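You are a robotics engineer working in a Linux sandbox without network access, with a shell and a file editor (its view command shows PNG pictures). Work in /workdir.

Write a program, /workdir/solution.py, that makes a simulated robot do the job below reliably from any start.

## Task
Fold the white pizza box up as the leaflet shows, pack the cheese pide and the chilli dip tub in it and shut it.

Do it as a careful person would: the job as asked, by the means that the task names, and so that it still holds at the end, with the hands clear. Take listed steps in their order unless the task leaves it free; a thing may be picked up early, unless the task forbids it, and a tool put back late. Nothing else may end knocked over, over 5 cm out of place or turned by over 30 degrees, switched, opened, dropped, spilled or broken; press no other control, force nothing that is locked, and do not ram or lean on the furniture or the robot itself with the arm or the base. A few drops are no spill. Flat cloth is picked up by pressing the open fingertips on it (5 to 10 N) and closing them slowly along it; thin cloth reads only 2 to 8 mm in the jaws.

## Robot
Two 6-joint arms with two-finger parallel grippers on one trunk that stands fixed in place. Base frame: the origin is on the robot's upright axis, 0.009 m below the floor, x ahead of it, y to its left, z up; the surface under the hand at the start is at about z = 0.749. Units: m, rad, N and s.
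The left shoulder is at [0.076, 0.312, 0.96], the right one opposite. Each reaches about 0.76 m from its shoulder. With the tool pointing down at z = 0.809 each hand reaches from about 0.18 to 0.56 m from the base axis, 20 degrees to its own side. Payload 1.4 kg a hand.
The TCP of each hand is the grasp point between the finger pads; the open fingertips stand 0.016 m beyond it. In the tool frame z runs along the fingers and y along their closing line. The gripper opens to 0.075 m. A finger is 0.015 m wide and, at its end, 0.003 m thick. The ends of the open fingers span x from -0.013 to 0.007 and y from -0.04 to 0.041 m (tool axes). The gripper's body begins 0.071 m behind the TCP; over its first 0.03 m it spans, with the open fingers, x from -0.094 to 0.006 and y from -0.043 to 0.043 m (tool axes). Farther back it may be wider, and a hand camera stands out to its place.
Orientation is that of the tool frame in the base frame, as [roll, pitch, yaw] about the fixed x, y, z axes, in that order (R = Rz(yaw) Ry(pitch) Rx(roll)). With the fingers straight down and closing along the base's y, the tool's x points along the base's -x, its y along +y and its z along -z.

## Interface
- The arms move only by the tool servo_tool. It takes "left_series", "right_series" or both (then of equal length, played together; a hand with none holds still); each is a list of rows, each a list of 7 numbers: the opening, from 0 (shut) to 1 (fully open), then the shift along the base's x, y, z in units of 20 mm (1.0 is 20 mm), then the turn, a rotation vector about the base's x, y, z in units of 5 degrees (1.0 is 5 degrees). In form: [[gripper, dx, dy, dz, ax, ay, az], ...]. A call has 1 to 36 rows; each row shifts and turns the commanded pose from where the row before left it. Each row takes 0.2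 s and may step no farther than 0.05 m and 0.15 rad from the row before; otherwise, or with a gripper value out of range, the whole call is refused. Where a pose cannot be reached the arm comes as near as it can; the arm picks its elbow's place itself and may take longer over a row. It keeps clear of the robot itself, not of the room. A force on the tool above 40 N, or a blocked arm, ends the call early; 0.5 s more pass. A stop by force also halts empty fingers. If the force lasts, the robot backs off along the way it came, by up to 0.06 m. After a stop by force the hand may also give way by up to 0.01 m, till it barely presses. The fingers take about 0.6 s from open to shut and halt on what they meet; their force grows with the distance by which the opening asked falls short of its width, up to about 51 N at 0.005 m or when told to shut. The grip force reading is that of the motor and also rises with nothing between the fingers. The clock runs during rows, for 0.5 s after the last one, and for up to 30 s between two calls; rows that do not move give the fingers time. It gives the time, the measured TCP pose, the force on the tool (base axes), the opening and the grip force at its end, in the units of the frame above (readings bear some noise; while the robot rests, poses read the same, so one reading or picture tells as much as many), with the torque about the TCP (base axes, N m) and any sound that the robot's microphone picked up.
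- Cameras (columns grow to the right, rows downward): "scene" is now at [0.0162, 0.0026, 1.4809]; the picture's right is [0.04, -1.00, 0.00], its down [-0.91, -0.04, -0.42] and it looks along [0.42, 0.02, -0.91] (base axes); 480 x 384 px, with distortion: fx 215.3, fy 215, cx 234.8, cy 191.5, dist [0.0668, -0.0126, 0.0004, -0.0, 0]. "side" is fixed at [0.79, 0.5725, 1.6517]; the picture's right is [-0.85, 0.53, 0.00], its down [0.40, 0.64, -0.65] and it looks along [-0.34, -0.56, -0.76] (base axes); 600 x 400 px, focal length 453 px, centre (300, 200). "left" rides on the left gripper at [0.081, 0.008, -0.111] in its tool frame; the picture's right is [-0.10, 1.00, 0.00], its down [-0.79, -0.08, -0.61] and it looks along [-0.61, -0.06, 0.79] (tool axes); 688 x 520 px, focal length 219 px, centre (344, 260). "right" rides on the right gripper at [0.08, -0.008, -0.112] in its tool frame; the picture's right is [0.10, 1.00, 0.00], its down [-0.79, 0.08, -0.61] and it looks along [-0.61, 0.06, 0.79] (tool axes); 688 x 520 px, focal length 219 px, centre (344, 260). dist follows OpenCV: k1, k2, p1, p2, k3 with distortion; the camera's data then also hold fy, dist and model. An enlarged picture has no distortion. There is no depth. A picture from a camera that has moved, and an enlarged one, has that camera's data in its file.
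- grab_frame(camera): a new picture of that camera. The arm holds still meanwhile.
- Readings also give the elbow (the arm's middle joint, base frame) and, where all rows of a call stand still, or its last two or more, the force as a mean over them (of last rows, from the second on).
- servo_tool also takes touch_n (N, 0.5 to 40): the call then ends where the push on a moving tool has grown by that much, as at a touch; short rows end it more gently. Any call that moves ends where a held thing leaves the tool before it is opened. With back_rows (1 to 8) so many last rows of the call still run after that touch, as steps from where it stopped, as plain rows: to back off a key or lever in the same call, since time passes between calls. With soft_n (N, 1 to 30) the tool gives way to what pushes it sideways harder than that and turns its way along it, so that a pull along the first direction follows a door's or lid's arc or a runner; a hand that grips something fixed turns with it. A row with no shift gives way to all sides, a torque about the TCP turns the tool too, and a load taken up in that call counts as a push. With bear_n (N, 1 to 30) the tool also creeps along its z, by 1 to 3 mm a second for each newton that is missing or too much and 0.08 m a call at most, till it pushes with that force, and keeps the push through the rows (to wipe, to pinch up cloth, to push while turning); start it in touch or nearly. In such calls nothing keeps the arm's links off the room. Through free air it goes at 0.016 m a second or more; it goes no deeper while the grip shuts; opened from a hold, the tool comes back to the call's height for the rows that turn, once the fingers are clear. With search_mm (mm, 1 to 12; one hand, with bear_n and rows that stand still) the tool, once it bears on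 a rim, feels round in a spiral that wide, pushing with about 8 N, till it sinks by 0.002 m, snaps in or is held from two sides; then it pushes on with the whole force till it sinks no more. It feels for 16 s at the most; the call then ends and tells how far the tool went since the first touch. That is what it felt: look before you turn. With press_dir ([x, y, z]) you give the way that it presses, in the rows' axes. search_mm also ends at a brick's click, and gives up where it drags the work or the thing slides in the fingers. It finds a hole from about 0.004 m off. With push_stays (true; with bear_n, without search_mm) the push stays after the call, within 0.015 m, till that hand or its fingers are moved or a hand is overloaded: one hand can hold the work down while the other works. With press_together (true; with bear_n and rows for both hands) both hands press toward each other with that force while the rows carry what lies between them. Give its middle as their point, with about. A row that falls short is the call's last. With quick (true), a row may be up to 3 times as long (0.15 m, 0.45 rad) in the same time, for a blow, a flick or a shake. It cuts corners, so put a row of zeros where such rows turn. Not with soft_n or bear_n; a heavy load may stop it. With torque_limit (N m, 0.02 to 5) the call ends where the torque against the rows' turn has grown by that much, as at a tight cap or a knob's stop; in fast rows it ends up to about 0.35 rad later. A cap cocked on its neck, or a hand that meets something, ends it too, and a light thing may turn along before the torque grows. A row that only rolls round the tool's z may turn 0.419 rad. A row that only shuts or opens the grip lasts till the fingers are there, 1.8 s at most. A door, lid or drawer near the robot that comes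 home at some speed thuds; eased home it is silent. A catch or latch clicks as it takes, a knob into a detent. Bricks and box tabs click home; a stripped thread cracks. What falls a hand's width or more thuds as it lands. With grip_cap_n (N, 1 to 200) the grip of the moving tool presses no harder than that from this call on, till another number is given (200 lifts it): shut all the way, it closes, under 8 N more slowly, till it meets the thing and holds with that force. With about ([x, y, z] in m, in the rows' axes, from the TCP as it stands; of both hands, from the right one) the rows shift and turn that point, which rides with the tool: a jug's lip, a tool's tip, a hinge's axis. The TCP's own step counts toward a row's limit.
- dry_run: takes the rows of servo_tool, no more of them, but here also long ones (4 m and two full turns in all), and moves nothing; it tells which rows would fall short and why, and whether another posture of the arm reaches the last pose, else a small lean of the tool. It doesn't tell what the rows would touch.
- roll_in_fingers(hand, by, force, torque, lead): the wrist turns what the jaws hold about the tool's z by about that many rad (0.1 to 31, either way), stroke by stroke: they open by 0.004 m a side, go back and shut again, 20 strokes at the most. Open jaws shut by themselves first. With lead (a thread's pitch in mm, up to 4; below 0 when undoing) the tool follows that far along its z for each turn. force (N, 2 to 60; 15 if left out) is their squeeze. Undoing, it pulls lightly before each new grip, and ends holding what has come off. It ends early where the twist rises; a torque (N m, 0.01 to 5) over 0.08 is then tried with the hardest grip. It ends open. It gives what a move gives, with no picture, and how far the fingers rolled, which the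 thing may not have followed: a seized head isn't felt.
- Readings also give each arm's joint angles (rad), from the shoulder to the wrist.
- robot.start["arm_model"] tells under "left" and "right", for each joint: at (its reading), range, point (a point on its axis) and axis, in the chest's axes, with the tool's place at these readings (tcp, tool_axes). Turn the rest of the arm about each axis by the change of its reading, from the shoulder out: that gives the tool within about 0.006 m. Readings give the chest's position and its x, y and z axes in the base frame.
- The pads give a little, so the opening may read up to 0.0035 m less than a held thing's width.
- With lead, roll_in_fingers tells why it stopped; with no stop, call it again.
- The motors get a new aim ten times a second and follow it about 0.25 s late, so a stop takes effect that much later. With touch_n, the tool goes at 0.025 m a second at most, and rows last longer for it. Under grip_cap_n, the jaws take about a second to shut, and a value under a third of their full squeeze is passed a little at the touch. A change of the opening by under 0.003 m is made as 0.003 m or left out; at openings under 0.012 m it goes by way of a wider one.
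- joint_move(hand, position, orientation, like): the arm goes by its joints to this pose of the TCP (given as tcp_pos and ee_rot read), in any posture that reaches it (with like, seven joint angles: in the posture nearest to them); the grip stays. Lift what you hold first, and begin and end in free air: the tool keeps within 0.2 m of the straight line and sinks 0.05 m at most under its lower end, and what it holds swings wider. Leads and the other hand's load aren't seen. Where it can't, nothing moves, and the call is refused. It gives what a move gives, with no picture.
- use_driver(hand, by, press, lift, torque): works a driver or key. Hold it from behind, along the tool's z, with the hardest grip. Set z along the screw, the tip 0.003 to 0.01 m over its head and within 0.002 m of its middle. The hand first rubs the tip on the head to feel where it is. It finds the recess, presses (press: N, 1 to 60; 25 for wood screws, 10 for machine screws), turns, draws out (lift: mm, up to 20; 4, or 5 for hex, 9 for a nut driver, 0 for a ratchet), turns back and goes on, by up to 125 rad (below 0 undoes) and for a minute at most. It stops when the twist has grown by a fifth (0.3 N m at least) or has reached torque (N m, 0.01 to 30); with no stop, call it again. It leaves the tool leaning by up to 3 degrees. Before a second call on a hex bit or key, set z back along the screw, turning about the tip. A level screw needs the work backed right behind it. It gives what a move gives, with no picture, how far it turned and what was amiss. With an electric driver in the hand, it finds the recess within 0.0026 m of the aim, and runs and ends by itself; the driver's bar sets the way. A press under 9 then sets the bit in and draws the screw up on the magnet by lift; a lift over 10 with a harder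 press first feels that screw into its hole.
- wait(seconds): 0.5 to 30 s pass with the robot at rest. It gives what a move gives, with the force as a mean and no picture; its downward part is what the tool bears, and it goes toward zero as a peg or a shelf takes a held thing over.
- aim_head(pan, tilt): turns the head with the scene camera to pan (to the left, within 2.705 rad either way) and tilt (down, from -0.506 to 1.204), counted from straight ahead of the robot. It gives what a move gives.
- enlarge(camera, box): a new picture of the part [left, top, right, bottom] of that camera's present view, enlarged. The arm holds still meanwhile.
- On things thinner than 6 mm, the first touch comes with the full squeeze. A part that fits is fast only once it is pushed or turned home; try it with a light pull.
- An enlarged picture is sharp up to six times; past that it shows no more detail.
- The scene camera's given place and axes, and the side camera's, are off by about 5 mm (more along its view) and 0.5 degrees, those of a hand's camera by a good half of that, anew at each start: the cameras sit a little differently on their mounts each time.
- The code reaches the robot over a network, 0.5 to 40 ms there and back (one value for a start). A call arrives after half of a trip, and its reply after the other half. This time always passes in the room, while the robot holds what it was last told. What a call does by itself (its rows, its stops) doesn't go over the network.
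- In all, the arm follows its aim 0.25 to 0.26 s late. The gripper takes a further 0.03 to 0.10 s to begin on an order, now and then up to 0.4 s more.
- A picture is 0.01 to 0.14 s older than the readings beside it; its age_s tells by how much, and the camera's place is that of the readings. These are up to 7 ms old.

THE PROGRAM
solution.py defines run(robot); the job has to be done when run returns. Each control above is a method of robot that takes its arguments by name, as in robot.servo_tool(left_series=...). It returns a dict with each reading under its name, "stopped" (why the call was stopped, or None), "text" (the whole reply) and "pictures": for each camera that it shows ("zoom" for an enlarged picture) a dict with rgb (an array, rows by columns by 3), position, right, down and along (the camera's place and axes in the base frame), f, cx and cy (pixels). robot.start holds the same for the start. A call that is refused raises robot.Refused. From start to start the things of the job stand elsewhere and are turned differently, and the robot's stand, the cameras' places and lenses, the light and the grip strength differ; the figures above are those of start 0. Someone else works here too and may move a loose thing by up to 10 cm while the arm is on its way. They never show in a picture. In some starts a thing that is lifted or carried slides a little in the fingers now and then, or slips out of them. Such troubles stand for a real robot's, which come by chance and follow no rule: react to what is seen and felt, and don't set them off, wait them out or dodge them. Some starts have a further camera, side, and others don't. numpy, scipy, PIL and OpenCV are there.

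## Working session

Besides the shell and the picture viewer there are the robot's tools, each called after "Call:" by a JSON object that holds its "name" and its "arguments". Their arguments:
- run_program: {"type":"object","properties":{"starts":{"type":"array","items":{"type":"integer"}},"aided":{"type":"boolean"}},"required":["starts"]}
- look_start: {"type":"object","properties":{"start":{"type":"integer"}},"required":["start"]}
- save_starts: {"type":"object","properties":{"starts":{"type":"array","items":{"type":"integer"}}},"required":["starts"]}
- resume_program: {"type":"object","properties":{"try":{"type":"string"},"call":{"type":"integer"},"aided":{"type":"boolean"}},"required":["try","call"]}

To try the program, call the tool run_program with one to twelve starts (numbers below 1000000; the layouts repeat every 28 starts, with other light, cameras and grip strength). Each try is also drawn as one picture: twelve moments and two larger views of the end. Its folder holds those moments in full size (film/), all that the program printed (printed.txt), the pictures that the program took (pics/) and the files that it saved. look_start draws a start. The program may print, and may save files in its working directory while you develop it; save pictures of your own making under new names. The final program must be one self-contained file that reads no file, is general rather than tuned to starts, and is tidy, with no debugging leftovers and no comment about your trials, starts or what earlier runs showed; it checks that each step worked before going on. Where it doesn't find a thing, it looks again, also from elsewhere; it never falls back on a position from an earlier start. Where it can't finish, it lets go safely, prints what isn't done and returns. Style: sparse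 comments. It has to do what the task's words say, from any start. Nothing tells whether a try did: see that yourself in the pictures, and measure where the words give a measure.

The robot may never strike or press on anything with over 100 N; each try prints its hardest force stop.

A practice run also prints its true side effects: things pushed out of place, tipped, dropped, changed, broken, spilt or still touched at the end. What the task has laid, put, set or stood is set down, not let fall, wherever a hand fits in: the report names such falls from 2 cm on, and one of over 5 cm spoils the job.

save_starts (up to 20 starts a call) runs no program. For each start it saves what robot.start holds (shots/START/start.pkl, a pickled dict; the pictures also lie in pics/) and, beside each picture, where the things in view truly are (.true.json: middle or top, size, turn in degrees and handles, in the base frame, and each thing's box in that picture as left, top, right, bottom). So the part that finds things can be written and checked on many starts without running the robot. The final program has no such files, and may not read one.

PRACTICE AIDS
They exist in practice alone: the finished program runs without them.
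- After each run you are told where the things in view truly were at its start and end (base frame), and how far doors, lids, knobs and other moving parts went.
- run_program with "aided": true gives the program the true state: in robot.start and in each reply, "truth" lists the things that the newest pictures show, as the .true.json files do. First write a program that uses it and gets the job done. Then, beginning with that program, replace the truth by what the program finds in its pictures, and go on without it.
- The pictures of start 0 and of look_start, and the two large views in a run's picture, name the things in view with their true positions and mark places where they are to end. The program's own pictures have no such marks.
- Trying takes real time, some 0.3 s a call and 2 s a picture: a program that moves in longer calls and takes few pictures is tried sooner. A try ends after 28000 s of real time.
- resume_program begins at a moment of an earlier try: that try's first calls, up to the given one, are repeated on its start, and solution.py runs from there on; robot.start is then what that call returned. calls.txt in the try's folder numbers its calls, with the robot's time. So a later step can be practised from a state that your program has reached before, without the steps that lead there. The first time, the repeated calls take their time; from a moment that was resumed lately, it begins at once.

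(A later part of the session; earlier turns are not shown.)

```bash
cd /workdir && cat src/60_bench.py src/80_run.py
```

```text
Thing = namedtuple("Thing", "name find foot height size grip")
TUB = Thing("tub", find_tub, 0.0, 0.032, (0.025, 0.025), 8)
PIDE = Thing("pide", find_pide, 0.005, 0.017, (0.095, 0.027), 4.5)
BLANK_MIDDLE = mm(0, 54, 0)


class Bench(Rig):
    """Keeps track of the things on the table."""

    def __init__(self, robot):
        super().__init__(robot)
        self.table = self.left.shoulder[2] - 0.22
        self.correction, self.gains = np.eye(4), (1, 1, 1)
        self.box = self.wide = None
        self.places = {}
        self.clutter = np.zeros((1, 3))

    def room(self, *paths, without=(), extra=()):
        points = [self.clutter, *extra]
        if self.box and "base" not in without:
            points.append(self.box.cloud(without))
        for thing, pose in self.places.items():
            if thing.name not in without:
                points.append(apply(pose, heading(np.arange(0, 6.2, 0.15)) * (*thing.size, 0) + thing.height * EZ))
        return Room(self.table, np.vstack(points), [sweep(path) for path in paths])

    def scene(self):
        self.wide = View(self.robot.grab_frame(camera="scene")["pictures"]["scene"], self.correction, self.gains)
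        return self.wide

    def close_up(self, points, border=12):
        pixels = self.wide.project(points)
        size = self.wide.white.shape[::-1]
        corners = np.clip([pixels.min(0) - border, pixels.max(0) + border], 0, size).astype(int)
        reply = self.robot.enlarge(camera="scene", box=corners.ravel().tolist())
        return View(reply["pictures"]["zoom"], self.correction, self.gains)

    def hand_view(self, hand):
        self.call("wait", seconds=0.5)
        view = View(self.robot.grab_frame(camera=hand.name)["pictures"][hand.name], gains=hand.gains)
        view.pose = hand.true_pose(hand.q) @ hand.mount @ twist(hand.errors[16:])
        return view

    def first_look(self):
        """Find the flat blank, which then serves as the gauge for the table and the head's camera."""
        self.park(self.room())
        for pan in (0, 0.3, -0.3):
            self.call("aim_head", pan=pan, tilt=1.1)
            view = self.scene()
            fit = fit_box([view], find_blank(view, self.table), [0.02] * 3 + [0, 0, 0.1], reaches=(4, 3, 2, 2))
            if fit.count > 220:
                break
        else:
            raise Failed("the flat box is not in sight")
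        self.gains = white_balance(view, fit.box)
        seen = fit_box([self.close_up(fit.box.cloud())], fit.box, [0.01] * 3 + [0.008, 0.008, 0.03]).box
        self.box = Box(level(seen.centre, seen.yaw))
        self.correction = self.box.pose @ inverse(seen.pose)
        self.table = self.box.centre[2]

    def look(self, **ranges):
        """With the hands away, find the box again, and the angles of the panels named."""
        self.park(self.room())
        box = self.box
        for attempt in range(3):
            if attempt:
                box = best_move(self.scene(), self.box, slides(self.box, 0.07 * attempt, 23), 0.008)
            view = self.close_up(np.r_[box.cloud(), box.folded({name: span[0] for name, span in ranges.items()}).cloud()])
            fit = find_box(view, box, ranges)
            keep_look(self, box, ranges)  #dev
            if fit.count > 0.6 * len(fit.box.outline(view.eye)[0]):
                self.box = fit.box
                compare(self, fit, view)  #dev
                return self.box
        raise Failed("the box is not in sight")

    def spot(self, thing, view, near):
        """The pose of a thing's foot, if the view shows it near a point."""
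        foot = np.r_[near[:2], self.table + thing.foot]
        pose = thing.find(Plan(view, foot + thing.height * EZ, 0.12 + thing.size[0], 0.0015))
        return None if pose is None else pose @ level(-thing.height * EZ, 0.0)

    def search(self, thing):
        """Sightings of a thing: from the head, and then from the hands, held over the table."""
        top = self.table + thing.foot + thing.height
        plan = whole_table(self.scene(), top)
        for _ in range(4):
            guess = thing.find(plan)
            if guess is not None:
                yield self.spot(thing, self.close_up(apply(guess, 0.13 * heading(np.arange(8.0)))), guess[:3, 3])
                plan.rgb[norm(plan.points - guess[:3, 3], axis=-1) < 0.015] = 0
        for (x, y), hand in product(((330, 380), (300, 520), (100, 400)), self.hands):
            room, origin = self.room(), level(top * EZ, rad(-90))
            self.travel(room, room.best(Path(hand, origin).to((x, y, 210), attitude(0, 0, back), OPEN) for back in (0, 15, 30)))
            view, below = self.hand_view(hand), hand.tip()
            self.park(room)
            yield self.spot(thing, view, below)

    def locate(self, thing):
        self.park(self.room())
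        for pose in self.search(thing):
            if pose is not None:
                self.places[thing] = pose
                found(self, thing)  #dev
                return pose
        raise Failed("the %s is not in sight" % thing.name)

    def survey(self):
        """Map the free table and what stands on it, but for the box and the tub."""
        tub, view = apply(self.locate(TUB), TUB.height / 2 * EZ), self.wide
        self.plan = plan = whole_table(view, self.table)
        flat = plan.points.reshape(-1, 3)
        card = np.isfinite(self.box.depths(view.eye, flat).min(0)).reshape(plan.green.shape)
        free = (plan.green > 0.5) | (plan.distance_to(card) < 0.012)
        free |= norm(np.cross(unit(plan.points - view.eye), tub - view.eye), axis=-1) < 0.042
        free = cv2.medianBlur(free.astype(np.uint8), 5)
        labels = cv2.connectedComponents(free)[1]
        cloth = (labels == plan.at(labels, self.box.centre)) & (plan.distance_to(plan.green > 0.5) < -0.005)
        hull = cv2.convexHull(cv2.findNonZero(cloth.astype(np.uint8)))
        self.overhang = plan.distance_to(cv2.fillConvexPoly(0 * free, hull, 1) > 0)
        taken = (free == 0) & (self.overhang < -0.025) & (plan.points[..., 0] > 0.2)
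        self.space = plan.distance_to(taken)
        self.clutter = np.r_[[np.zeros(3)], plan.points[taken] + np.outer(np.where(self.space[taken] < -0.02, 0.028, 0.007), EZ)]

    def sight(self, hand):
        """Tell if a hand's camera finds the box in its place, and learn from that how the arm truly stands."""
        view = self.hand_view(hand)
        known = len(hand.sightings) > 5
        guess = best_move(view, self.box, camera_turns(view, 7), 0.008)
        near = fit_box([view], self.box, [0.005] * 3 + [0.02] * 3, reaches=(6, 4, 3, 2, 2))
        far = fit_box([view], guess, [0.02] * 3 + [0.1] * 3, reaches=(12, 8, 5, 3, 2, 2))
        fit = far if far.count > (1.3 if known else 1) * near.count else near
        moved = norm(apply(self.box.pose @ inverse(fit.box.pose), hand.tip()) - hand.tip())
        log("    sight", hand.name, fit.count, round(moved * 1000, 1))  #dev
        if fit.count < 80 or moved > (0.008 if known else 0.04):
            return fit.count >= 60 and moved < 0.014
        if not hand.sightings:
            hand.gains = white_balance(view, fit.box)
        doubt = inverse(fit.information[:6, :6] + 100 * np.eye(6)) + np.diag([0.0004] * 3 + [0.002] * 3) ** 2
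        hand.sightings.append((hand.q, hand.mount, inverse(view.pose) @ fit.box.pose,
                               self.box.pose, np.linalg.cholesky(inverse(doubt)).T))
        hand.calibrate()
        return True

    def calibrate(self):
        stances = [((90, -40, 110), 0, 0, 10), ((150, -40, 70), 0, 45, 0), ((130, -90, 60), 0, 10, 25),
                   ((40, -90, 70), 90, 0, 0), ((90, -20, 90), 90, 25, 15), ((120, 0, 70), 140, 10, 10),
                   ((20, -40, 60), 45, 15, 10), ((60, -30, 70), -45, 10, 20), ((130, -60, 60), -20, 0, 0),
                   ((90, 30, 130), 30, 30, 35)]
        for hand in self.hands:
            if len(hand.sightings) > 6:
                continue
            middle = np.clip(apply(self.box.pose, BLANK_MIDDLE), [0.42, -0.06, 0], [0.44, 0.06, 1])
            for point, spin, out, back in stances:
                room = self.room()
                self.travel(room, room.best(Path(hand, level(middle, rad(-90))).to(point, attitude(spin, out + a, back + b), OPEN)
                                            for a, b in ((0, 0), (10, 10), (0, -15), (20, 20), (20, -20), (-20, 0))))
                self.sight(hand)
            self.park(self.room())
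            if len(hand.sightings) <= 6:
                hand.sightings = []
                raise Failed("the %s hand's camera does not find the box" % hand.name)




class Packer(Job):
    """Takes the steps in their order, checks each one, and tries it again if need be."""

    def recover(self):
        """Take the push off, let go, and draw both hands back."""
        orders = {}
        for hand in self.hands:
            T = hand.chain(hand.q)[0]
            steps = np.outer([0, 0, 0, 0, 0.02, 0.04, 0.06], unit(EZ - T[:3, 2])) * (norm(hand.aim - hand.home) > 0.1)
            aims = np.clip(hand.solve(frame(T[:3, :3], T[:3, 3] + steps))[0], *(hand.limits + [0.03, -0.03]).T)
            orders[hand] = (aims, np.full(len(aims), min(hand.gap + 0.02, MM * OPEN)))
        for move in (lambda: self.send(orders), lambda: self.park(self.room(), self.left), lambda: self.park(self.room())):
            with suppress(Failed, self.robot.Refused):
                move()

    def achieve(self, task, action, check=None, tries=3):
        self.task = task
        for attempt in range(tries):
            try:
                action(attempt)
                done = True
            except (Failed, self.robot.Refused) as trouble:
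                oops()  #dev
                print("Trouble (%s): %s" % (task, trouble))
                done = False
                self.recover()
            if check and check(attempt) or not check and done:
                checkpoint(self, task)  #dev
                return
            if self.box and not check:
                self.look()
            log("AGAIN", task)  #dev
        raise Failed("it did not work in %d tries" % tries)

    def fold(self, name, action, least, **ranges):
        self.achieve("fold the " + name, action, lambda attempt: self.look(**ranges)[name] > least - 4 * attempt)

    def rolled(self, attempt):
        if self.clicks:
            self.box = self.box.folded({"front": 90, "rim": 90, "inner": 90, "left side": 89, "right side": 89})
        if self.look(front=(20, 93))["front"] > 75:
            self.box = self.box.folded({"front": 90})
            return True
        self.box = self.box.folded({"rim": 45, "inner": 45})
        for _ in range(2):
            self.look(inner=(-45, 70), front=(15, 75))
        return False

    def stays_shut(self, attempt):
        self.box = self.box.folded({"back": 50, "lid": 50})
        self.park(self.room())
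        self.scene()
        view = self.close_up(self.box.cloud())
        shut = self.box.folded({"back": 90, "lid": 90, "flap": 90})
        self.box = max((shut, self.box), key=lambda box: find_box(view, box, {}).count / len(box.outline(view.eye)[0]))
        if self.box is shut:
            return self.look(lid=(60, 93))["lid"] > 84
        self.look(back=(30, 70), lid=(20, 70), flap=(0, 100))
        return False

    def shut_again(self, attempt):
        if self.box["flap"] < 60:
            self.fold_flap(130)
        self.shut()

    def work(self):
        self.achieve("find the flat box", lambda _: self.first_look())
        self.achieve("find the box with the hands", lambda _: self.calibrate())
        self.achieve("lay the box ready", lambda _: self.place_blank())
        for hand in (self.right, self.left):
            side, front, back = (sided(hand.side, name) for name in ("side", "front ear", "back ear"))
            self.fold(side, lambda n: self.fold_side(hand, 148 + 3 * n), 80, **{side: (0, 120), front: (-16, 6), back: (-16, 6)})
        for hand, (end, least) in product((self.right, self.left), (("front", 80), ("back", 85))):
            side, ear = sided(hand.side, "side"), sided(hand.side, end + " ear")
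            self.fold(ear, lambda n: self.fold_ear(hand, end, 154 + 5 * n), least, **{side: (60, 110), ear: (-15, 140)})
        self.fold("front", lambda _: self.raise_wall("front", 92), 30, front=(0, 90))
        self.achieve("roll the front wall over the ears", lambda _: self.roll_front(), self.rolled)
        self.fold("back", lambda n: self.raise_wall("back", 60 + 5 * n), 15, back=(0, 90))
        self.achieve("move the box within reach", lambda _: self.shift_box())
        self.fold("back", lambda _: self.lift_back(), 36, back=(5, 70))
        for hand in (self.right, self.left):
            wing = sided(hand.side, "wing")
            self.fold(wing, lambda n: self.fold_wing(hand, 152 + 3 * n), 82, back=(10, 70), **{wing: (-10, 110)})
        self.fold("flap", lambda _: self.fold_flap(130), 62, back=(10, 70), flap=(-10, 110))
        for thing in (PIDE, TUB):
            self.achieve("pack the " + thing.name, lambda _: self.pack(thing), tries=5)
        self.achieve("shut the box", self.shut_again, self.stays_shut)
```

```bash
cd /workdir && sed -n 1,300p src/70_job.py
```

```text
LEANS = sorted(product((0, 12, 24, 36), (0, 12, 24, 36)), key=lambda lean: np.hypot(*lean))
LID_REST = 17


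def pressing(hand, origin, point, rotation, force, hover=70):
    x, y = point
    path = Path(hand, origin).to((x, y, hover), rotation, 0)
    return path.to((x, y, 14), part="press").to((x, y, 1), speed=40).to((x, y, 3), force=(0, 0, -force))


def let_go(path, hover=70):
    x, y, _ = path.rows[-1].point
    return path.to(force=(0, 0, 0), part="leave").to((x, y, hover))


def on_panel(angles, name, point):
    """Where a point of the flat blank (mm) gets to when the panels are folded so."""
    return apply(Box(np.eye(4), angles).frame_of(name), mm(*point)) / MM


def arc(start, end, step=8):
    return np.linspace(start, end, 1 + int(np.ceil(abs(end - start) / step)))


def rest_after(angle):
    """The angle that a crease springs back to."""
    return 0.6 * angle - 3


def in_plane(slant):
    """A hand that lies in the flat blank's plane, camera toward the base: from the lid's end (0) or its right (90)."""
    return turn(-EZ * rad(slant)) @ np.array([[1, 0, 0], [0, 0, -1], [0, 1, 0.0]])


def roll_under(path, y, flattest):
    """Lift the side's edge by friction, and walk the finger's pad under it from one corner to the other."""
    path.to((173, y, 65), attitude(0, 7, 0, 8), OPEN, edge=-7)
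    path.to((172, y, 12), part="down").to((171, y, -7), speed=40)
    path.to((168, y, -3), part="under", speed=20).to((164, y, -1), force=(-3.5, 0, -1.5), speed=5)
    path.to((164, y, 16), force=(-3.5, 0, 0), speed=30)
    for out, back, yaw in ((7, 30, 8), (15, 30, -8), (35, 25, -8), (flattest - 5, 15, -8)):
        path.to(rotation=attitude(0, out, back, yaw), speed=30)
    path.to((154, y, 7), attitude(0, flattest), force=(-1, 0, 0), speed=30)


class Job(Bench):
    def crowding(self, poses, room):
        rim = apply(poses[..., None, :, :], EDGE_POINT[EDGE_CUT][::5])
        return (np.maximum(room - self.plan.at(self.space, rim).min(-1), 0) / 0.01) ** 2

    def work_place(self):
        """A pose for the blank, lid away from the robot, that both hands reach and that is clear of other things."""
        x, y, yaw = np.array(list(product(np.arange(0.33, 0.48, 0.01), np.arange(-0.2, 0.1, 0.01), range(-16, 17, 4)))).T
        poses = level(np.c_[x, y, 0 * x + self.table], rad(yaw - 90))
        front = apply(poses[:, None], mm((-135, -120, 0), (135, -120, 0)))
        beside = apply(poses[:, None], mm((-185, -10, 0), (185, -10, 0)))
        cost = ((x - 0.38) / 0.04) ** 2 + (y / 0.05) ** 2 + (yaw / 10) ** 2 + self.crowding(poses, 0.03)
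        cost += (np.maximum(0.38 - x - 0.22 * abs(rad(yaw)), 0) / 0.008) ** 2
        cost += (np.maximum(self.plan.at(self.overhang, front).max(-1) + 0.005, 0) / 0.01) ** 2
        cost += (np.maximum(0.05 - self.plan.at(self.space, beside).min(-1), 0) / 0.01) ** 2
        return poses[cost.argmin()]

    def slide_way(self, goal):
        """Poses that take the blank to the goal, clear of other things and on the table."""
        start, end = (apply(pose, BLANK_MIDDLE) for pose in (self.box.pose, goal))
        detours = np.array(list(product(np.arange(-0.12, 0.121, 0.015), np.arange(-0.21, 0.121, 0.015), [0])))
        bends = (norm(detours[:, None] - detours, axis=-1) / 0.03) ** 2
        straight = norm(detours, axis=1).argmin()
        short = wrap(bearing(goal[:3, 0]) - self.box.yaw)
        ways = []
        for angle in [short] + [short - np.sign(short) * 2 * np.pi] * int(abs(short) > rad(140)):
            t = np.linspace(0, 1, max(6, int(abs(angle) / rad(10)) + 2))
            poses = level((start + np.outer(t, end - start))[:, None] + detours, 0.0)
            poses = poses @ level(np.zeros(3), self.box.yaw + t * angle)[:, None] @ level(-BLANK_MIDDLE, 0.0)
            costs = self.crowding(poses, 0.035)
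            costs += (np.maximum(self.plan.at(self.overhang, apply(poses, BLANK_MIDDLE)) + 0.21, 0) / 0.02) ** 2
            total, steps = np.where(np.arange(len(detours)) == straight, 0, np.inf), []
            for cost in costs[1:]:
                steps.append((total + bends).argmin(1))
                total = (total + bends).min(1) + cost + 1
            nodes = [straight]
            for step in steps[::-1]:
                nodes.insert(0, step[nodes[0]])
            ways.append((total[straight], poses[np.arange(len(t)), nodes]))
        return min(ways, key=lambda way: way[0])[1]

    def drag_paths(self, hand, way):
        spots = mm(*[(s * x, y, 0) for s in (1, -1) for x, y in
                     ((143, -45), (143, 0), (143, 45), (95, -140), (95, 170), (95, 220), (70, 262), (0, 262), (0, -140))])
        tracks = apply(way[:, None], spots)
        middles = apply(way, BLANK_MIDDLE)[:, None]
        merit = (hand.side * (middles - tracks)[..., 1]).min(0)
        merit -= np.maximum(norm((tracks - hand.shoulder)[..., :2], axis=-1).max(0) - 0.45, 0)
        merit -= self.plan.at(self.overhang, tracks).max(0) > -0.03
        origin = level(self.table * EZ, rad(-90))
        for i in np.argsort(-merit)[:3]:
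            track = apply(inverse(origin), tracks[:, i]) / MM * [hand.side, 1, 0]
            for (out, back), spin in product(LEANS, (45, 90, 0)):
                path = pressing(hand, origin, track[0, :2], attitude(spin, out, back), 7, hover=45)
                for before, point in zip(track, track[1:]):
                    pull = unit(point - before) * min(2.8, norm(track[-1] - track[0]) / 4)
                    path.to(point + 3 * EZ, force=pull - 7 * EZ, part="drag", speed=60)
                yield let_go(path, 45)

    def place_blank(self):
        self.survey()
        goal = self.work_place()
        for _ in range(10):
            way = self.slide_way(goal)
            self.clear_tub(way)
            miss = difference(goal, self.box.pose)
            log("  goal", goal[:2, 3], deg(bearing(goal[:3, 0])), "miss", (miss[:2] * 1000).round(), deg(miss[5]).round())  #dev
            if norm(miss[:3]) < 0.015 and abs(miss[5]) < rad(5):
                return
            way = way[:8]
            right = self.room().best(self.drag_paths(self.right, way))
            left = self.room(right).best(self.drag_paths(self.left, way))
            self.travel(self.room(), left, right)
            if self.sight(self.right):
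                for part in ("press", "drag", "leave"):
                    self.play(left[part], right[part])
                self.box = Box(way[-1])
            self.look()
            self.survey()
        raise Failed("the blank does not slide into place")

    def carry_paths(self, hand, thing, goals, rise):
        """Take a thing across its width, and set it down at one of the goals."""
        pose = self.places[thing]
        if thing is PIDE:
            turns, depth, leans = (0, 180), 3, [(0, 0), (14, 0), (-14, 0), (26, 0), (-26, 0), (36, 0)]
            leans += [(out, back) for back in (8, -8, 15, -15) for out in (26, 36, 14, -14)]
        else:
            turns, depth, leans = range(0, 360, 30), 11, [(0, 0), (12, 0), (24, 0), (36, 0)]
        starts = [pose @ level(np.zeros(3), rad(angle)) for angle in turns]
        starts.sort(key=lambda start: start[:3, 0] @ (pose[:3, 3] - hand.shoulder))
        for lean, goal, start in product(leans, goals, starts[:7]):
            def at(place, height):
                return place[:3, 3] / MM + height * EZ, place[:3, :3] @ attitude(90, *lean)

            path = Path(hand, np.eye(4), side=1).to(*at(start, 70), OPEN)
            path.to(*at(start, depth), part="down", speed=50).to(gap=25, part="grip")
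            path.to(*at(start, depth + 15), part="lift", speed=30).to(*at(start, depth + rise), part="carry", speed=60)
            path.to(*at(goal, depth + rise), speed=100)
            path.to(*at(goal, depth + 10), part="lower", speed=60).to(*at(goal, depth - 3), speed=20)
            yield path.to(gap=2 * thing.size[1] / MM + 13, part="leave").to().to().to(*at(goal, 75))

    def carry(self, thing, goals, rise):
        for _ in range(4):
            hands = sorted(self.hands, key=lambda hand: norm(hand.shoulder - self.places[thing][:3, 3]))
            path = self.room(without=[thing.name]).best(
                (path for hand in hands for path in self.carry_paths(hand, thing, goals, rise)), touching=0.034, enough=0.003)
            hand, expected = path.hand, self.places[thing]
            self.travel(self.room(), path)
            seen = self.spot(thing, self.hand_view(hand), expected[:3, 3])
            if seen is None:
                raise Failed("the %s is not where it was seen" % thing.name)
            spin = wrap(2 * difference(seen, expected)[5]) / 2 * (thing is PIDE)
            self.places[thing] = level(seen[:3, 3], bearing(expected[:3, 0]) + spin)
            found(self, thing)  #dev
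            if norm((seen - expected)[:3, 3]) < 0.012 and abs(spin) < 0.12:
                break
        picking = Path(hand, self.places[thing] @ inverse(expected), side=1, rows=path.rows)
        self.play(picking["down"])
        self.play(picking["grip"], grip_cap_n=thing.grip)
        self.call("wait", seconds=1.5)
        try:
            self.play(picking["lift"])
            if hand.gap > 0.035:
                self.play(path["carry"])
            if hand.gap > 0.035:
                self.play(path["lower"])
        except (Failed, self.robot.Refused):
            self.travel(self.room(without=[thing.name]), picking.pick([path.rows[0]._replace(gap=25)]))
            self.play(picking.pick([row._replace(gap=25) for row in path["down"].rows]).to(gap=OPEN).to().to())
            raise
        if hand.gap < 0.035:
            raise Failed("the %s is not in the fingers" % thing.name)
        self.play(path["leave"])
        self.places[thing] = min(goals, key=lambda goal: norm(goal[:3, 3] - hand.tip()))

    def clear_tub(self, way):
        """Set the tub aside if it stands where the blank or the hands have to go."""
        swept = cKDTree(apply(way[:, None], GRID[covers(GRID)]).reshape(-1, 3)[:, :2])
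        beside = apply(way[-1], mm((190, -10, 0), (160, -120, 0), (170, 150, 0)))[:, :2]
        tub = self.places[TUB][:3, 3]

        def space(points):
            return np.minimum(swept.query(points[..., :2])[0], cKDTree(beside).query(points[..., :2])[0] - 0.025)

        if space(tub) > 0.055:
            return
        spots = np.array(list(product(np.arange(0.27, 0.52, 0.015), np.arange(-0.56, -0.15, 0.015), [self.table])))
        cost = norm(spots - tub, axis=1) + 10 * np.maximum(0.1 - space(spots), 0)
        cost += 20 * np.maximum(self.plan.at(self.overhang, spots) + 0.06, 0)
        cost += 5 * np.maximum(0.035 - self.plan.at(self.space, spots), 0)
        self.carry(TUB, [level(spots[cost.argmin()], rad(yaw)) for yaw in (180, 150, 210)], 16)
        self.park(self.room())

    def pack(self, thing):
        self.look()
        self.locate(thing)
        if thing is PIDE:
            spots = [(-8, y, yaw) for y in (-12, -4) for yaw in (174, -6)]
        else:
            taken = apply(inverse(self.box.pose) @ self.places[PIDE], mm(*[(x, 0, 0) for x in range(-70, 71, 10)]))
            spots = sorted(((70, 30), (-70, 30), (70, -24), (-70, -24)),
                           key=lambda spot: -min(norm(taken - mm(*spot, 0), axis=1).min(), 0.044))
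            spots = [(*spots[0], yaw) for yaw in (-90, -60, -30, -120)]
        self.carry(thing, [self.box.pose @ level(mm(x, y, 3), rad(yaw)) for x, y, yaw in spots], 60)
        rim = apply(inverse(self.box.pose) @ self.locate(thing), heading(np.arange(0, 6.2, 0.3)) * (*thing.size, 0))
        if (abs(rim[:, :2] - mm(0, 7)) > mm(116, 61)).any():
            raise Failed("the %s does not lie inside the box" % thing.name)

    def holding(self, hand, spots, force, room, leans=LEANS[:9]):
        return room.best(let_go(pressing(hand, self.box.pose, spot, attitude(spin, out, back), force))
                         for spot in spots for (out, back), spin in product(leans, (0, 30, -30, 60, 90, -60)))

    def approach(self, *paths):
        """Bring the hands over their work, and make sure that the box is still there."""
        self.travel(self.room(), *paths)
        if not any(self.sight(path.hand) for path in paths):
            raise Failed("the box is not where it was seen")

    def hand_over(self, leaving, holding):
        self.play(leaving["leave"])
        self.travel(self.room(), holding)
        self.play(holding["press"])

    def side_paths(self, hand, angle):
        """Get a finger under a flat side, or behind one that stands, and fold it to an angle."""
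        now = self.box[sided(hand.side, "side")]
        for flattest, y, back in product((55, 48, 42), (-10, -35, 15), (0, 12, 24)):
            path = Path(hand, self.box.pose, finger=1)

            def push(angles, part):
                for a in angles:
                    point = on_panel({"right side": a}, "right side", (155, y, 0))
                    force = np.interp(a, (15, 130, 150), (2, 4, 16)) * (part == "fold") * turn(-EY * rad(a))[:, 2]
                    path.to(point, attitude(0, np.clip(66 - 0.75 * a, 0, flattest), back), force=force, edge=0, part=part)

            if now > 25:
                path.to((175, y, 70), attitude(0, np.clip(80 - 0.75 * now, 0, flattest), back), OPEN)
                path.to((175, y, 15), part="down")
                push([now - 12], "down")
            else:
                roll_under(path, y, flattest)
            push(arc(max(now - 4, 15), angle), "fold")
            push(arc(angle, rest_after(angle) - 12, 12), "ease")
            yield path.to((140, y, 70), part="leave")

    def stopping(self, hand, y, room):
        """Keep the blank from sliding toward this hand, but leave it free to tip."""
        angle = self.box[sided(hand.side, "side")]
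        if angle < 25:
            return self.holding(hand, [(145, y)], 18, room)

        def path(lean, back):
            way = Path(hand, self.box.pose).to((165, y, 70), attitude(0, lean + 90 - angle, back), 0)
            way.to((134, y, 3), part="press").to((127, y, 2), speed=20).to((127, y, 0), force=(0, 0, -9))
            return way.to(force=(0, 0, 0), part="leave").to((140, y, 10)).to((165, y, 70))

        return room.best((path(*leans) for leans in product((24, 16, 32), (0, 12, 24))), touching=0.06)

    def fold_side(self, hand, angle):
        name, helper = sided(hand.side, "side"), self.other(hand)
        work = self.room(without=[name]).best(self.side_paths(hand, angle))
        room = self.room(work)
        hold = self.holding(helper, [(x, y) for x in (10, 35, 60) for y in (0, -30, 30)], 24, room)
        if self.box[name] > 25:
            self.approach(work, hold)
            self.play(work["down"], hold["press"])
        else:
            stop = self.stopping(helper, work.rows[0].point[1], room)
            self.approach(work, stop)
            self.play(work["down"], stop["press"])
            self.play(work["under"])
            self.hand_over(stop, hold)
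        self.follow(work["fold"], 23)
        self.call("wait", seconds=10)
        self.ease_off(work, hold)

    def ease_off(self, work, hold):
        self.play(work["ease"])
        self.play(work["leave"])
        self.play(hold["leave"])

    def turn_paths(self, hand, side, name, grips, goal, gap, skew=0):
        """Pinch a panel and turn it about its crease; the paths that get nearest to the goal come first."""
        box = self.box.seen_from(side)
        now, paths = box[name], []
        for point, rotation in grips:
            def at(angle, spin=None, rise=0):
                T, S = (box.folded({name: a}).frame_of(name) for a in (angle, angle if spin is None else spin))
                return apply(T, mm(*point)) / MM - rise * S[:3, :3] @ rotation[:, 2], S[:3, :3] @ rotation

            angles = arc(now + skew, goal, 6)
            probe = Path(hand, self.box.pose, side=side, rows=[Row("", *at(a), 0, (0, 0, 0), 0) for a in angles])
            angles = angles[probe.solve()[3] > 0.12]
            if len(angles) < 2 or abs(angles[0] - now) > 52:
```

```bash
cd /workdir && sed -n 300,600p src/70_job.py
```

```text
            if len(angles) < 2 or abs(angles[0] - now) > 52:
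                continue
            first, last = angles[[0, -1]]
            path = Path(hand, self.box.pose, side=side).to(*at(now, first, 45), gap).to(*at(now, first), part="down")
            path.to(*at(first), 0, part="grip", speed=30).to()
            for a in arc(first, last, 14):
                path.to(*at(a), part="fold")
            for a in arc(last, max(rest_after(last) + 5, first), 14):
                path.to(*at(a), part="ease")
            path.to(*at(min(a, rest_after(last) + 8), a), gap - 10, speed=30).to()
            path.to(*at(min(a, rest_after(last) + 8), a, 45), part="leave")
            paths.append((abs(goal - last) // 10, path))
        return [path for _, path in sorted(paths, key=lambda pair: pair[0])]

    def fold_ear(self, hand, end, angle):
        name, way = sided(hand.side, end + " ear"), 1 if end == "back" else -1
        upright = turn(EY * np.pi / 2)
        grips = [((146, way * y, 1.5), upright @ attitude(spin + 90 - 90 * way, 0, -way * lean))
                 for lean in (0, -12, 12, -22) for y, spin in ((107, 0), (114, 180))]
        work = self.room(without=[name]).best(self.turn_paths(hand, hand.side, sided(1, end + " ear"), grips, angle, 36), touching=0.04)
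        hold = self.holding(self.other(hand), [(x, y) for x in (30, 55, 80) for y in (0, -20, 20)], 16, self.room(work))
        self.approach(work, hold)
        self.play(work["down"], hold["press"])
        self.play(work["grip"], grip_cap_n=40)
        self.play(work["fold"])
        self.call("wait", seconds=6)
        self.ease_off(work, hold)

    def tip_paths(self, hand, wall, angle):
        """Hold a side and stand the box on a wall that lies on the table, which folds that wall."""
        box, panel = self.box.seen_from(hand.side), PANELS[wall]
        way = panel.out[1]
        for shift, lean in product((0.09, 0.12, 0.06, 0.15, 0.03), (-20, -12) if way < 0 else (32, 24, 16)):
            grip = box.frame_of("right side") @ frame(turn(EY * np.pi / 2) @ attitude(0, 0, lean), mm(140, -30 * way - 4, 1.5))

            def at(a, rise=0):
                R = turn(-panel.axis * rad(a))
                T = frame(R, panel.pivot - R @ panel.pivot - shift * panel.out * np.interp(a, (15, 55, 90), (0, 1, 0.9))) @ grip
                return T[:3, 3] / MM + rise * EZ, T[:3, :3]

            path = Path(hand, self.box.pose).to(*at(0, 50), 36).to(*at(0), part="down")
            path.to(gap=0, part="grip", speed=30).to()
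            for a in arc(0, angle):
                path.to(*at(a), force=(0, 0, -np.interp(a, (0, 20, 55, 75), (0, 2, 2, 7))), part="fold")
            for a in arc(angle, 0):
                path.to(*at(a), force=(0, 0, -np.interp(a, (0, 25), (9, 0))), part="ease")
            yield path.to().to(force=(0, 0, 0)).to(gap=36, part="leave").to().to(*at(0, 50))

    def raise_wall(self, wall, angle):
        paths = (path for pair in zip(*(self.tip_paths(hand, wall, angle) for hand in self.hands)) for path in pair)
        work = self.room(without=["base"]).best(paths)
        self.approach(work)
        self.play(work["down"])
        self.play(work["grip"], grip_cap_n=50)
        self.play(work["fold"])
        self.call("wait", seconds=8)
        self.play(work["ease"])
        self.play(work["leave"])

    def bracing(self, hand, room):
        """Hold a side upright, pressing the box onto the table."""
        x = on_panel({"right side": self.box[sided(hand.side, "side")]}, "right side", (140, 0, 1.5))[0]

        def path(y, back):
            way = Path(hand, self.box.pose).to((x, y, 70), attitude(0, 0, back), 36)
            way.to((x, y, 14), part="press").to((122, y, 4), speed=40).to((121.5, y, 3), gap=0, force=(0, 0, -2), speed=30)
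            way.to().to(force=(0, 0, -20))
            return way.to(force=(0, 0, 0), part="leave").to(gap=36).to().to((x, y, 70))

        return room.best((path(*place) for place in ((8, 0), (14, 10), (20, 20))), touching=0.05)

    def roll_paths(self, hand):
        """One finger tips the inner wall over the ears; the other then backs the front wall, and both squeeze."""
        now, bent = self.box["front"], self.box["rim"] + self.box["inner"]
        for x, out in product((20, 45, 67), (28, 36, 18)):
            def point(front, bend):
                rim = min(0.85 * bend, 90)
                edge = on_panel({"front": front, "rim": rim, "inner": bend - rim}, "inner", (x, -165, 0))
                overlap = np.interp(bend, (115, 155), (12, 3))
                return edge + turn(-EX * rad(max(front + bend, 110))) @ (0, overlap, -1) - 1.5 * EY

            def push(force, slope):
                return force * turn(-EX * rad(slope))[:, 1]

            path = Path(hand, self.box.pose, finger=1).to(point(now, bent) + (0, -10, 35), attitude(90, out), 0, edge=4)
            path.to(point(now, bent) + (0, -8, 0.12 * bent - 4), part="down")
            for front in arc(now, 90, 7):
                path.to(point(front, bent + max(front - 70, 0) / 2), force=push(2, front + bent - 85), part="tip")
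            for bend in arc(bent + 20, 140, 9):
                front = np.interp(bend, (60, 90), (91, 89.5))
                spot = point(front, bend)
                path.to(spot, gap=min(bend - 20, spot[1] + 86), force=push(7, bend - 2), part="fold")
            path.to((x, -46, 20), gap=28, force=(0, -3, -3), part="squeeze", speed=40)
            path.to((x, -46, 10), force=(0, -1, -8), speed=20).to((x, -46, 12), force=(0, 0, -1))
            path.to((x, -62, 15), gap=13, speed=15).to((x, -64, 15), gap=0).to().to()
            path.to(force=(0, 0, -8), part="seat").to((x, -65, 5), force=(0, 0, -18), speed=10).to()
            path.to(force=(0, 0, 0), part="ease").to(gap=16).to().to(gap=28).to()
            yield path.to((x, -65, 70), part="leave")

    def roll_front(self):
        work = self.room(without=["front"]).best(p for pair in zip(*map(self.roll_paths, self.hands)) for p in pair)
        hold = self.bracing(self.other(work.hand), self.room(work))
        self.approach(work, hold)
        self.play(work["down"], hold["press"], grip_cap_n=40)
        self.play(work["tip"])
        self.clicks = 0
        self.follow(work["fold"], 16)
        self.play(work["squeeze"], grip_cap_n=50)
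        self.play(work["seat"], grip_cap_n=13)
        self.ease_off(work, hold)
        self.box = self.box.folded({"front": 90, "rim": 82, "inner": 98})
        for hand, force in ((self.right, 24), (self.left, 26), (self.right, 30)):
            if self.clicks < 2 and self.look(front=(20, 93))["front"] > 75:
                self.seat_tabs(hand, force)

    def poking(self, hand, point, force):
        """Press down on a point of the box with shut fingers."""
        def path(spin, out):
            way = Path(hand, self.box.pose).to(np.add(point, (0, 0, 25)), attitude(spin, out), 0)
            way.to(np.add(point, (0, 0, 5)), part="press").to(point, speed=15).to(force=(0, 0, -force)).to()
            return way.to(force=(0, 0, 0), part="leave").to(np.add(point, (0, 0, 30)))

        return self.room(without=["base"]).best(path(spin, out) for out in (0, 12, 24) for spin in (0, 20, -20))

    def seat_tabs(self, hand, force):
        work = self.poking(hand, (40, -65, 49), force)
        self.approach(work)
        self.play(work["press"])
        self.play(work["leave"])

    def shift_paths(self, hand, goal):
        move = inverse(self.box.pose) @ goal
        for x, out in product((0, 40), (15, 30)):
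            point = apply(move, mm(hand.side * x, -68, 28)) / MM * [hand.side, 1, 1]
            path = Path(hand, self.box.pose).to((x, -68, 70), attitude(90, out), 36).to((x, -68, 28), part="down")
            path.to(gap=0, part="grip").to().to()
            path.to(point, attitude(90, out, 0, hand.side * deg(bearing(move[:3, 0]))), part="slide", speed=50).to()
            yield path.to(gap=30, part="leave").to().to(point + 45 * EZ)

    def shift_box(self):
        """Slide the box by its front wall to where both hands reach the lid."""
        self.survey()
        x, y, yaw = np.array(list(product(np.arange(0.32, 0.42, 0.005), np.arange(-0.16, 0.08, 0.01), range(-12, 13, 3)))).T
        poses = level(np.c_[x, y, 0 * x + self.table], rad(yaw - 90))
        front = apply(poses[:, None], mm((-123, -73, 0), (123, -73, 0)))
        outline = apply(poses[:, None] @ inverse(self.box.pose), self.box.cloud()[::7])
        cost = ((x - 0.36) / 0.02) ** 2 + (y / 0.04) ** 2 + (yaw / 6) ** 2
        cost += (np.maximum(self.plan.at(self.overhang, front).max(-1) + 0.008, 0) / 0.003) ** 2
        cost += (np.maximum(0.035 - self.plan.at(self.space, outline).min(-1), 0) / 0.005) ** 2
        goal = poses[cost.argmin()]
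        log("  shift to", goal[:2, 3], deg(bearing(goal[:3, 0])))  #dev
        if (abs(difference(goal, self.box.pose)[[0, 1, 5]]) < (0.012, 0.02, 0.09)).all():
            return
        work = self.room(without=["base"]).best(p for pair in zip(*(self.shift_paths(h, goal) for h in self.hands)) for p in pair)
        self.approach(work)
        self.play(work["down"])
        self.play(work["grip"], grip_cap_n=20)
        self.play(work["slide"])
        self.play(work["leave"])
        self.box = Box(goal, self.box.angles)
        self.look()

    def anchoring(self, hand, room):
        """Hold the box by its front wall, out of the lid's way."""
        def path(x, out):
            way = Path(hand, self.box.pose).to((x, -68, 70), attitude(90, out), 30).to((x, -68, 22), part="press", speed=60)
            way.to(gap=0, part="grip", speed=30).to().to(force=(0, 0, -10))
            return way.to(force=(0, 0, 0), part="leave").to(gap=28).to().to().to((x, -68, 62))

        return room.best((path(x, out) for x, out in ((80, 28), (80, 36), (78, 44), (85, 18))), touching=0.04, part="grip")

    def lift_paths(self, hand):
        """The fingers get under a wing's edge and lift the lid and the back wall by it."""
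        now = self.box["back"]
        for y, lean, yaw in product((215, 200, 185), (40, 46, 33), (0, -15, -30)):
            def under(back):
                edge = on_panel({"back": back}, "right wing", (153.7, y, 0))
                return edge - 17 * np.array([np.sin(rad(lean)), -0.5, np.cos(rad(lean))])

            path = Path(hand, self.box.pose).to(under(now - 3) + (35, 0, 50), attitude(-90, lean, 0, yaw), 0, edge=6)
            path.to(under(now - 3) + (28, 0, 0), part="down").to(under(now - 3), speed=40)
            for back in arc(now, 97):
                path.to(under(back), force=2 * turn(EX * rad(back))[:, 2] - EX, part="fold", speed=70)
            for back in arc(90, 36):
                path.to(under(back), force=(back - 36) / 50 * turn(EX * rad(back))[:, 2], part="ease")
            yield path.to(under(36) + (35, 0, 0), part="leave").to(under(36) + (45, 0, 40))

    def lift_back(self):
        work = self.room(without=["back"]).best(path for pair in zip(*map(self.lift_paths, self.hands)) for path in pair)
        room = self.room(work, extra=[self.box.folded({"back": 91, "lid": 10}).cloud()])
        hold = self.holding(self.other(work.hand), [(x, y) for y in (0, -20) for x in (30, 60)], 18, room)
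        self.approach(hold, work)
        self.play(work["down"], hold["press"])
        self.play(work["fold"])
        self.call("wait", seconds=8)
        self.ease_off(work, hold)
        self.box = self.box.folded({"back": 45})

    def steering(self, hand, name, point, slant, skew, stages):
        """Pinch a wing or the flap and take it through stages: part, angles (back, lid, panel, hand's slant), push."""
        box = self.box.seen_from(hand.side)

        def at(back, lid, angle, slant, spin=0, rise=0):
            T, S = (box.folded({"back": back, "lid": lid, name: a}).frame_of(name) for a in (angle, angle + spin))
            R = S[:3, :3] @ in_plane(slant)
            return apply(T, mm(*point, 1.5)) / MM - rise * R[:, 2], R

        state, spin = np.array([box["back"], box["lid"], box[name], slant]), max(skew - box[name], 0)
        path = Path(hand, self.box.pose).to(*at(*state, spin, 45), 48).to(*at(*state, spin), part="down")
        state[2] += spin
        path.to(*at(*state), 0, part="grip", speed=30).to().to().to().to().to().to()
        for part, goal, push in stages:
            for state in np.linspace(state, goal, 2 + int(abs(goal - state).max() / 8))[1:]:
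                path.to(*at(*state), force=-push * turn(EX * rad(state[0] + 0.6 * state[1]))[:, 1], part=part)
        return path.to(gap=36, speed=30).to().to(*at(*state, 0, 50), part="leave")

    def wing_paths(self, hand, angle):
        now = self.box[sided(hand.side, "wing")]
        for goal, skew, slant in product((angle, angle - 6, angle - 12), (32, 42), (38, 32)):
            first = max(now, skew)
            yield self.steering(hand, "right wing", (141, 210), 80 if self.box["lid"] < 8 else 55, skew, [
                ("lift", (80, 15, first, slant), 0), ("fold", (85, 25, first, slant), 5), ("fold", (62, 45, first, slant), 6),
                ("fold", (62, 26, first + 30, slant), 0), ("fold", (62, 26, goal, slant), 0),
                ("ease", (47, LID_REST, rest_after(goal) + 8, slant), 0)])

    def flap_paths(self, angle):
        for (back, lid, goal), skew, slant, hand in product(((20, 12, angle), (14, 12, angle), (14, 12, angle - 8)),
                                                            (36, 46), (25, 35), self.hands):
            yield self.steering(hand, "flap", (25, 268), slant, skew, [
                ("lift", (42, LID_REST, 60, slant), 0), ("fold", (38, LID_REST, 95, slant), -3),
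                ("fold", (back, lid, goal, slant), -6), ("ease", (32, LID_REST, rest_after(goal) + 8, slant), 0)])

    def turn_in(self, name, paths, angle):
        """Fold a wing or the flap with one of these paths while the other hand holds the box."""
        work = self.room(without=["back"]).best(paths, touching=0.03)
        hold = self.anchoring(self.other(work.hand), self.room(work))
        self.approach(hold, work)
        self.play(work["down"], hold["press"])
        self.play(hold["grip"], grip_cap_n=40)
        self.play(work["grip"], grip_cap_n=45 if name == "flap" else 9)
        self.play(work["lift"])
        self.play(work["fold"], grip_cap_n=45)
        self.call("wait", seconds=12)
        self.ease_off(work, hold)
        self.box = self.box.folded({"lid": LID_REST, name: rest_after(angle)})

    def fold_wing(self, hand, angle):
        self.turn_in(sided(hand.side, "wing"), self.wing_paths(hand, angle), angle)

    def fold_flap(self, angle):
        self.turn_in("flap", self.flap_paths(angle), angle)

    def closing_paths(self, hand):
        """The fingers get behind the lid from the side and ride on it as it comes down."""
        now = self.box["back"] + self.box["lid"]
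        for lean, low, spin in product((55, 45), (40, 48, 32), (0, 30, -30, -60, 60, 90, -90)):
            def ride(slope, part, push=2.5, off=0):
                back = np.interp(slope, (now - 20, now, 122), (self.box["back"] - 15, self.box["back"], 90))
                x = np.interp(slope, (95, 130), (85, 45)) + off
                normal = turn(EX * rad(slope))[:, 2]
                path.to(on_panel({"back": back, "lid": slope - back}, "lid", (x, np.interp(slope, (95, 130), (205, 226)), 0)) - normal * np.interp(slope, (80, 130), (20, 3)),
                        attitude(spin, np.interp(slope, (90, 140), (lean, low)), np.interp(slope, (70, 110, 150), (0, -20, 0))), 0,
                        force=push * normal, part=part, speed=60)

            path = Path(hand, self.box.pose)
            ride(now - 8, "start", 0, 70)
            ride(now - 8, "down", 0)
            for part, slopes in (("fold", arc(now, 147)), ("tuck", [153]), ("lower", arc(157, 163, 1)), ("enter", [166, 168]),
                                 ("shut", [172, 176, 180])):
                for slope in slopes:
                    ride(slope, part, np.interp(slope, (now, 120), (0, 2.6)))
            ride(183, "shut", 9)
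            yield path.to(force=(0, 0, 0), part="leave").to(path.rows[-1].point + (20, 0, 60))

    def tuck_paths(self, hand):
        """One finger holds the box down by its front wall; the other opens and guides the flap in behind that wall."""
        for back, out, x in product((37, 32, 28), (15, 24, 6), (0, 25, 50)):
            path = Path(hand, self.box.pose, finger=-1).to((x, -69, 75), attitude(90, out, back), 0, edge=6)
            path.to((x, -69, 55), part="press").to((x, -69, 49), speed=15).to(force=(0, 0, -11))
            path.to(rotation=attitude(90, out, 9), gap=12, part="tuck", speed=25).to()
            for lean, tilt in ((out + 22, 10), (out, 12), (out + 22, 14), (out, 17)):
                path.to(rotation=attitude(90, lean, tilt), part="lower", speed=40)
            path.to(rotation=attitude(90, out + 22, 22), gap=9, part="enter", speed=40)
            path.to((x, -70, 49), attitude(90, out, 26), 0, part="shut", speed=40)
            yield path.to(force=(0, 0, 0), part="leave").to((x, -76, 60), speed=30).to((x + 40, -95, 75))

    def shut(self):
        work = self.room(without=["back"]).best(self.closing_paths(self.right))
        tuck = self.room(work, without=["base"]).best(self.tuck_paths(self.left))
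        self.approach(tuck, work)
        self.play(work["down"], tuck["press"])
        self.play(work["fold"])
        self.play(tuck["tuck"], work["tuck"])
        self.play(tuck["lower"], work["lower"])
        self.play(tuck["enter"], work["enter"])
        self.play(tuck["shut"])
        self.play(work["shut"])
        self.call("wait", seconds=8)
        self.play(work["leave"])
        self.play(tuck["leave"])
```

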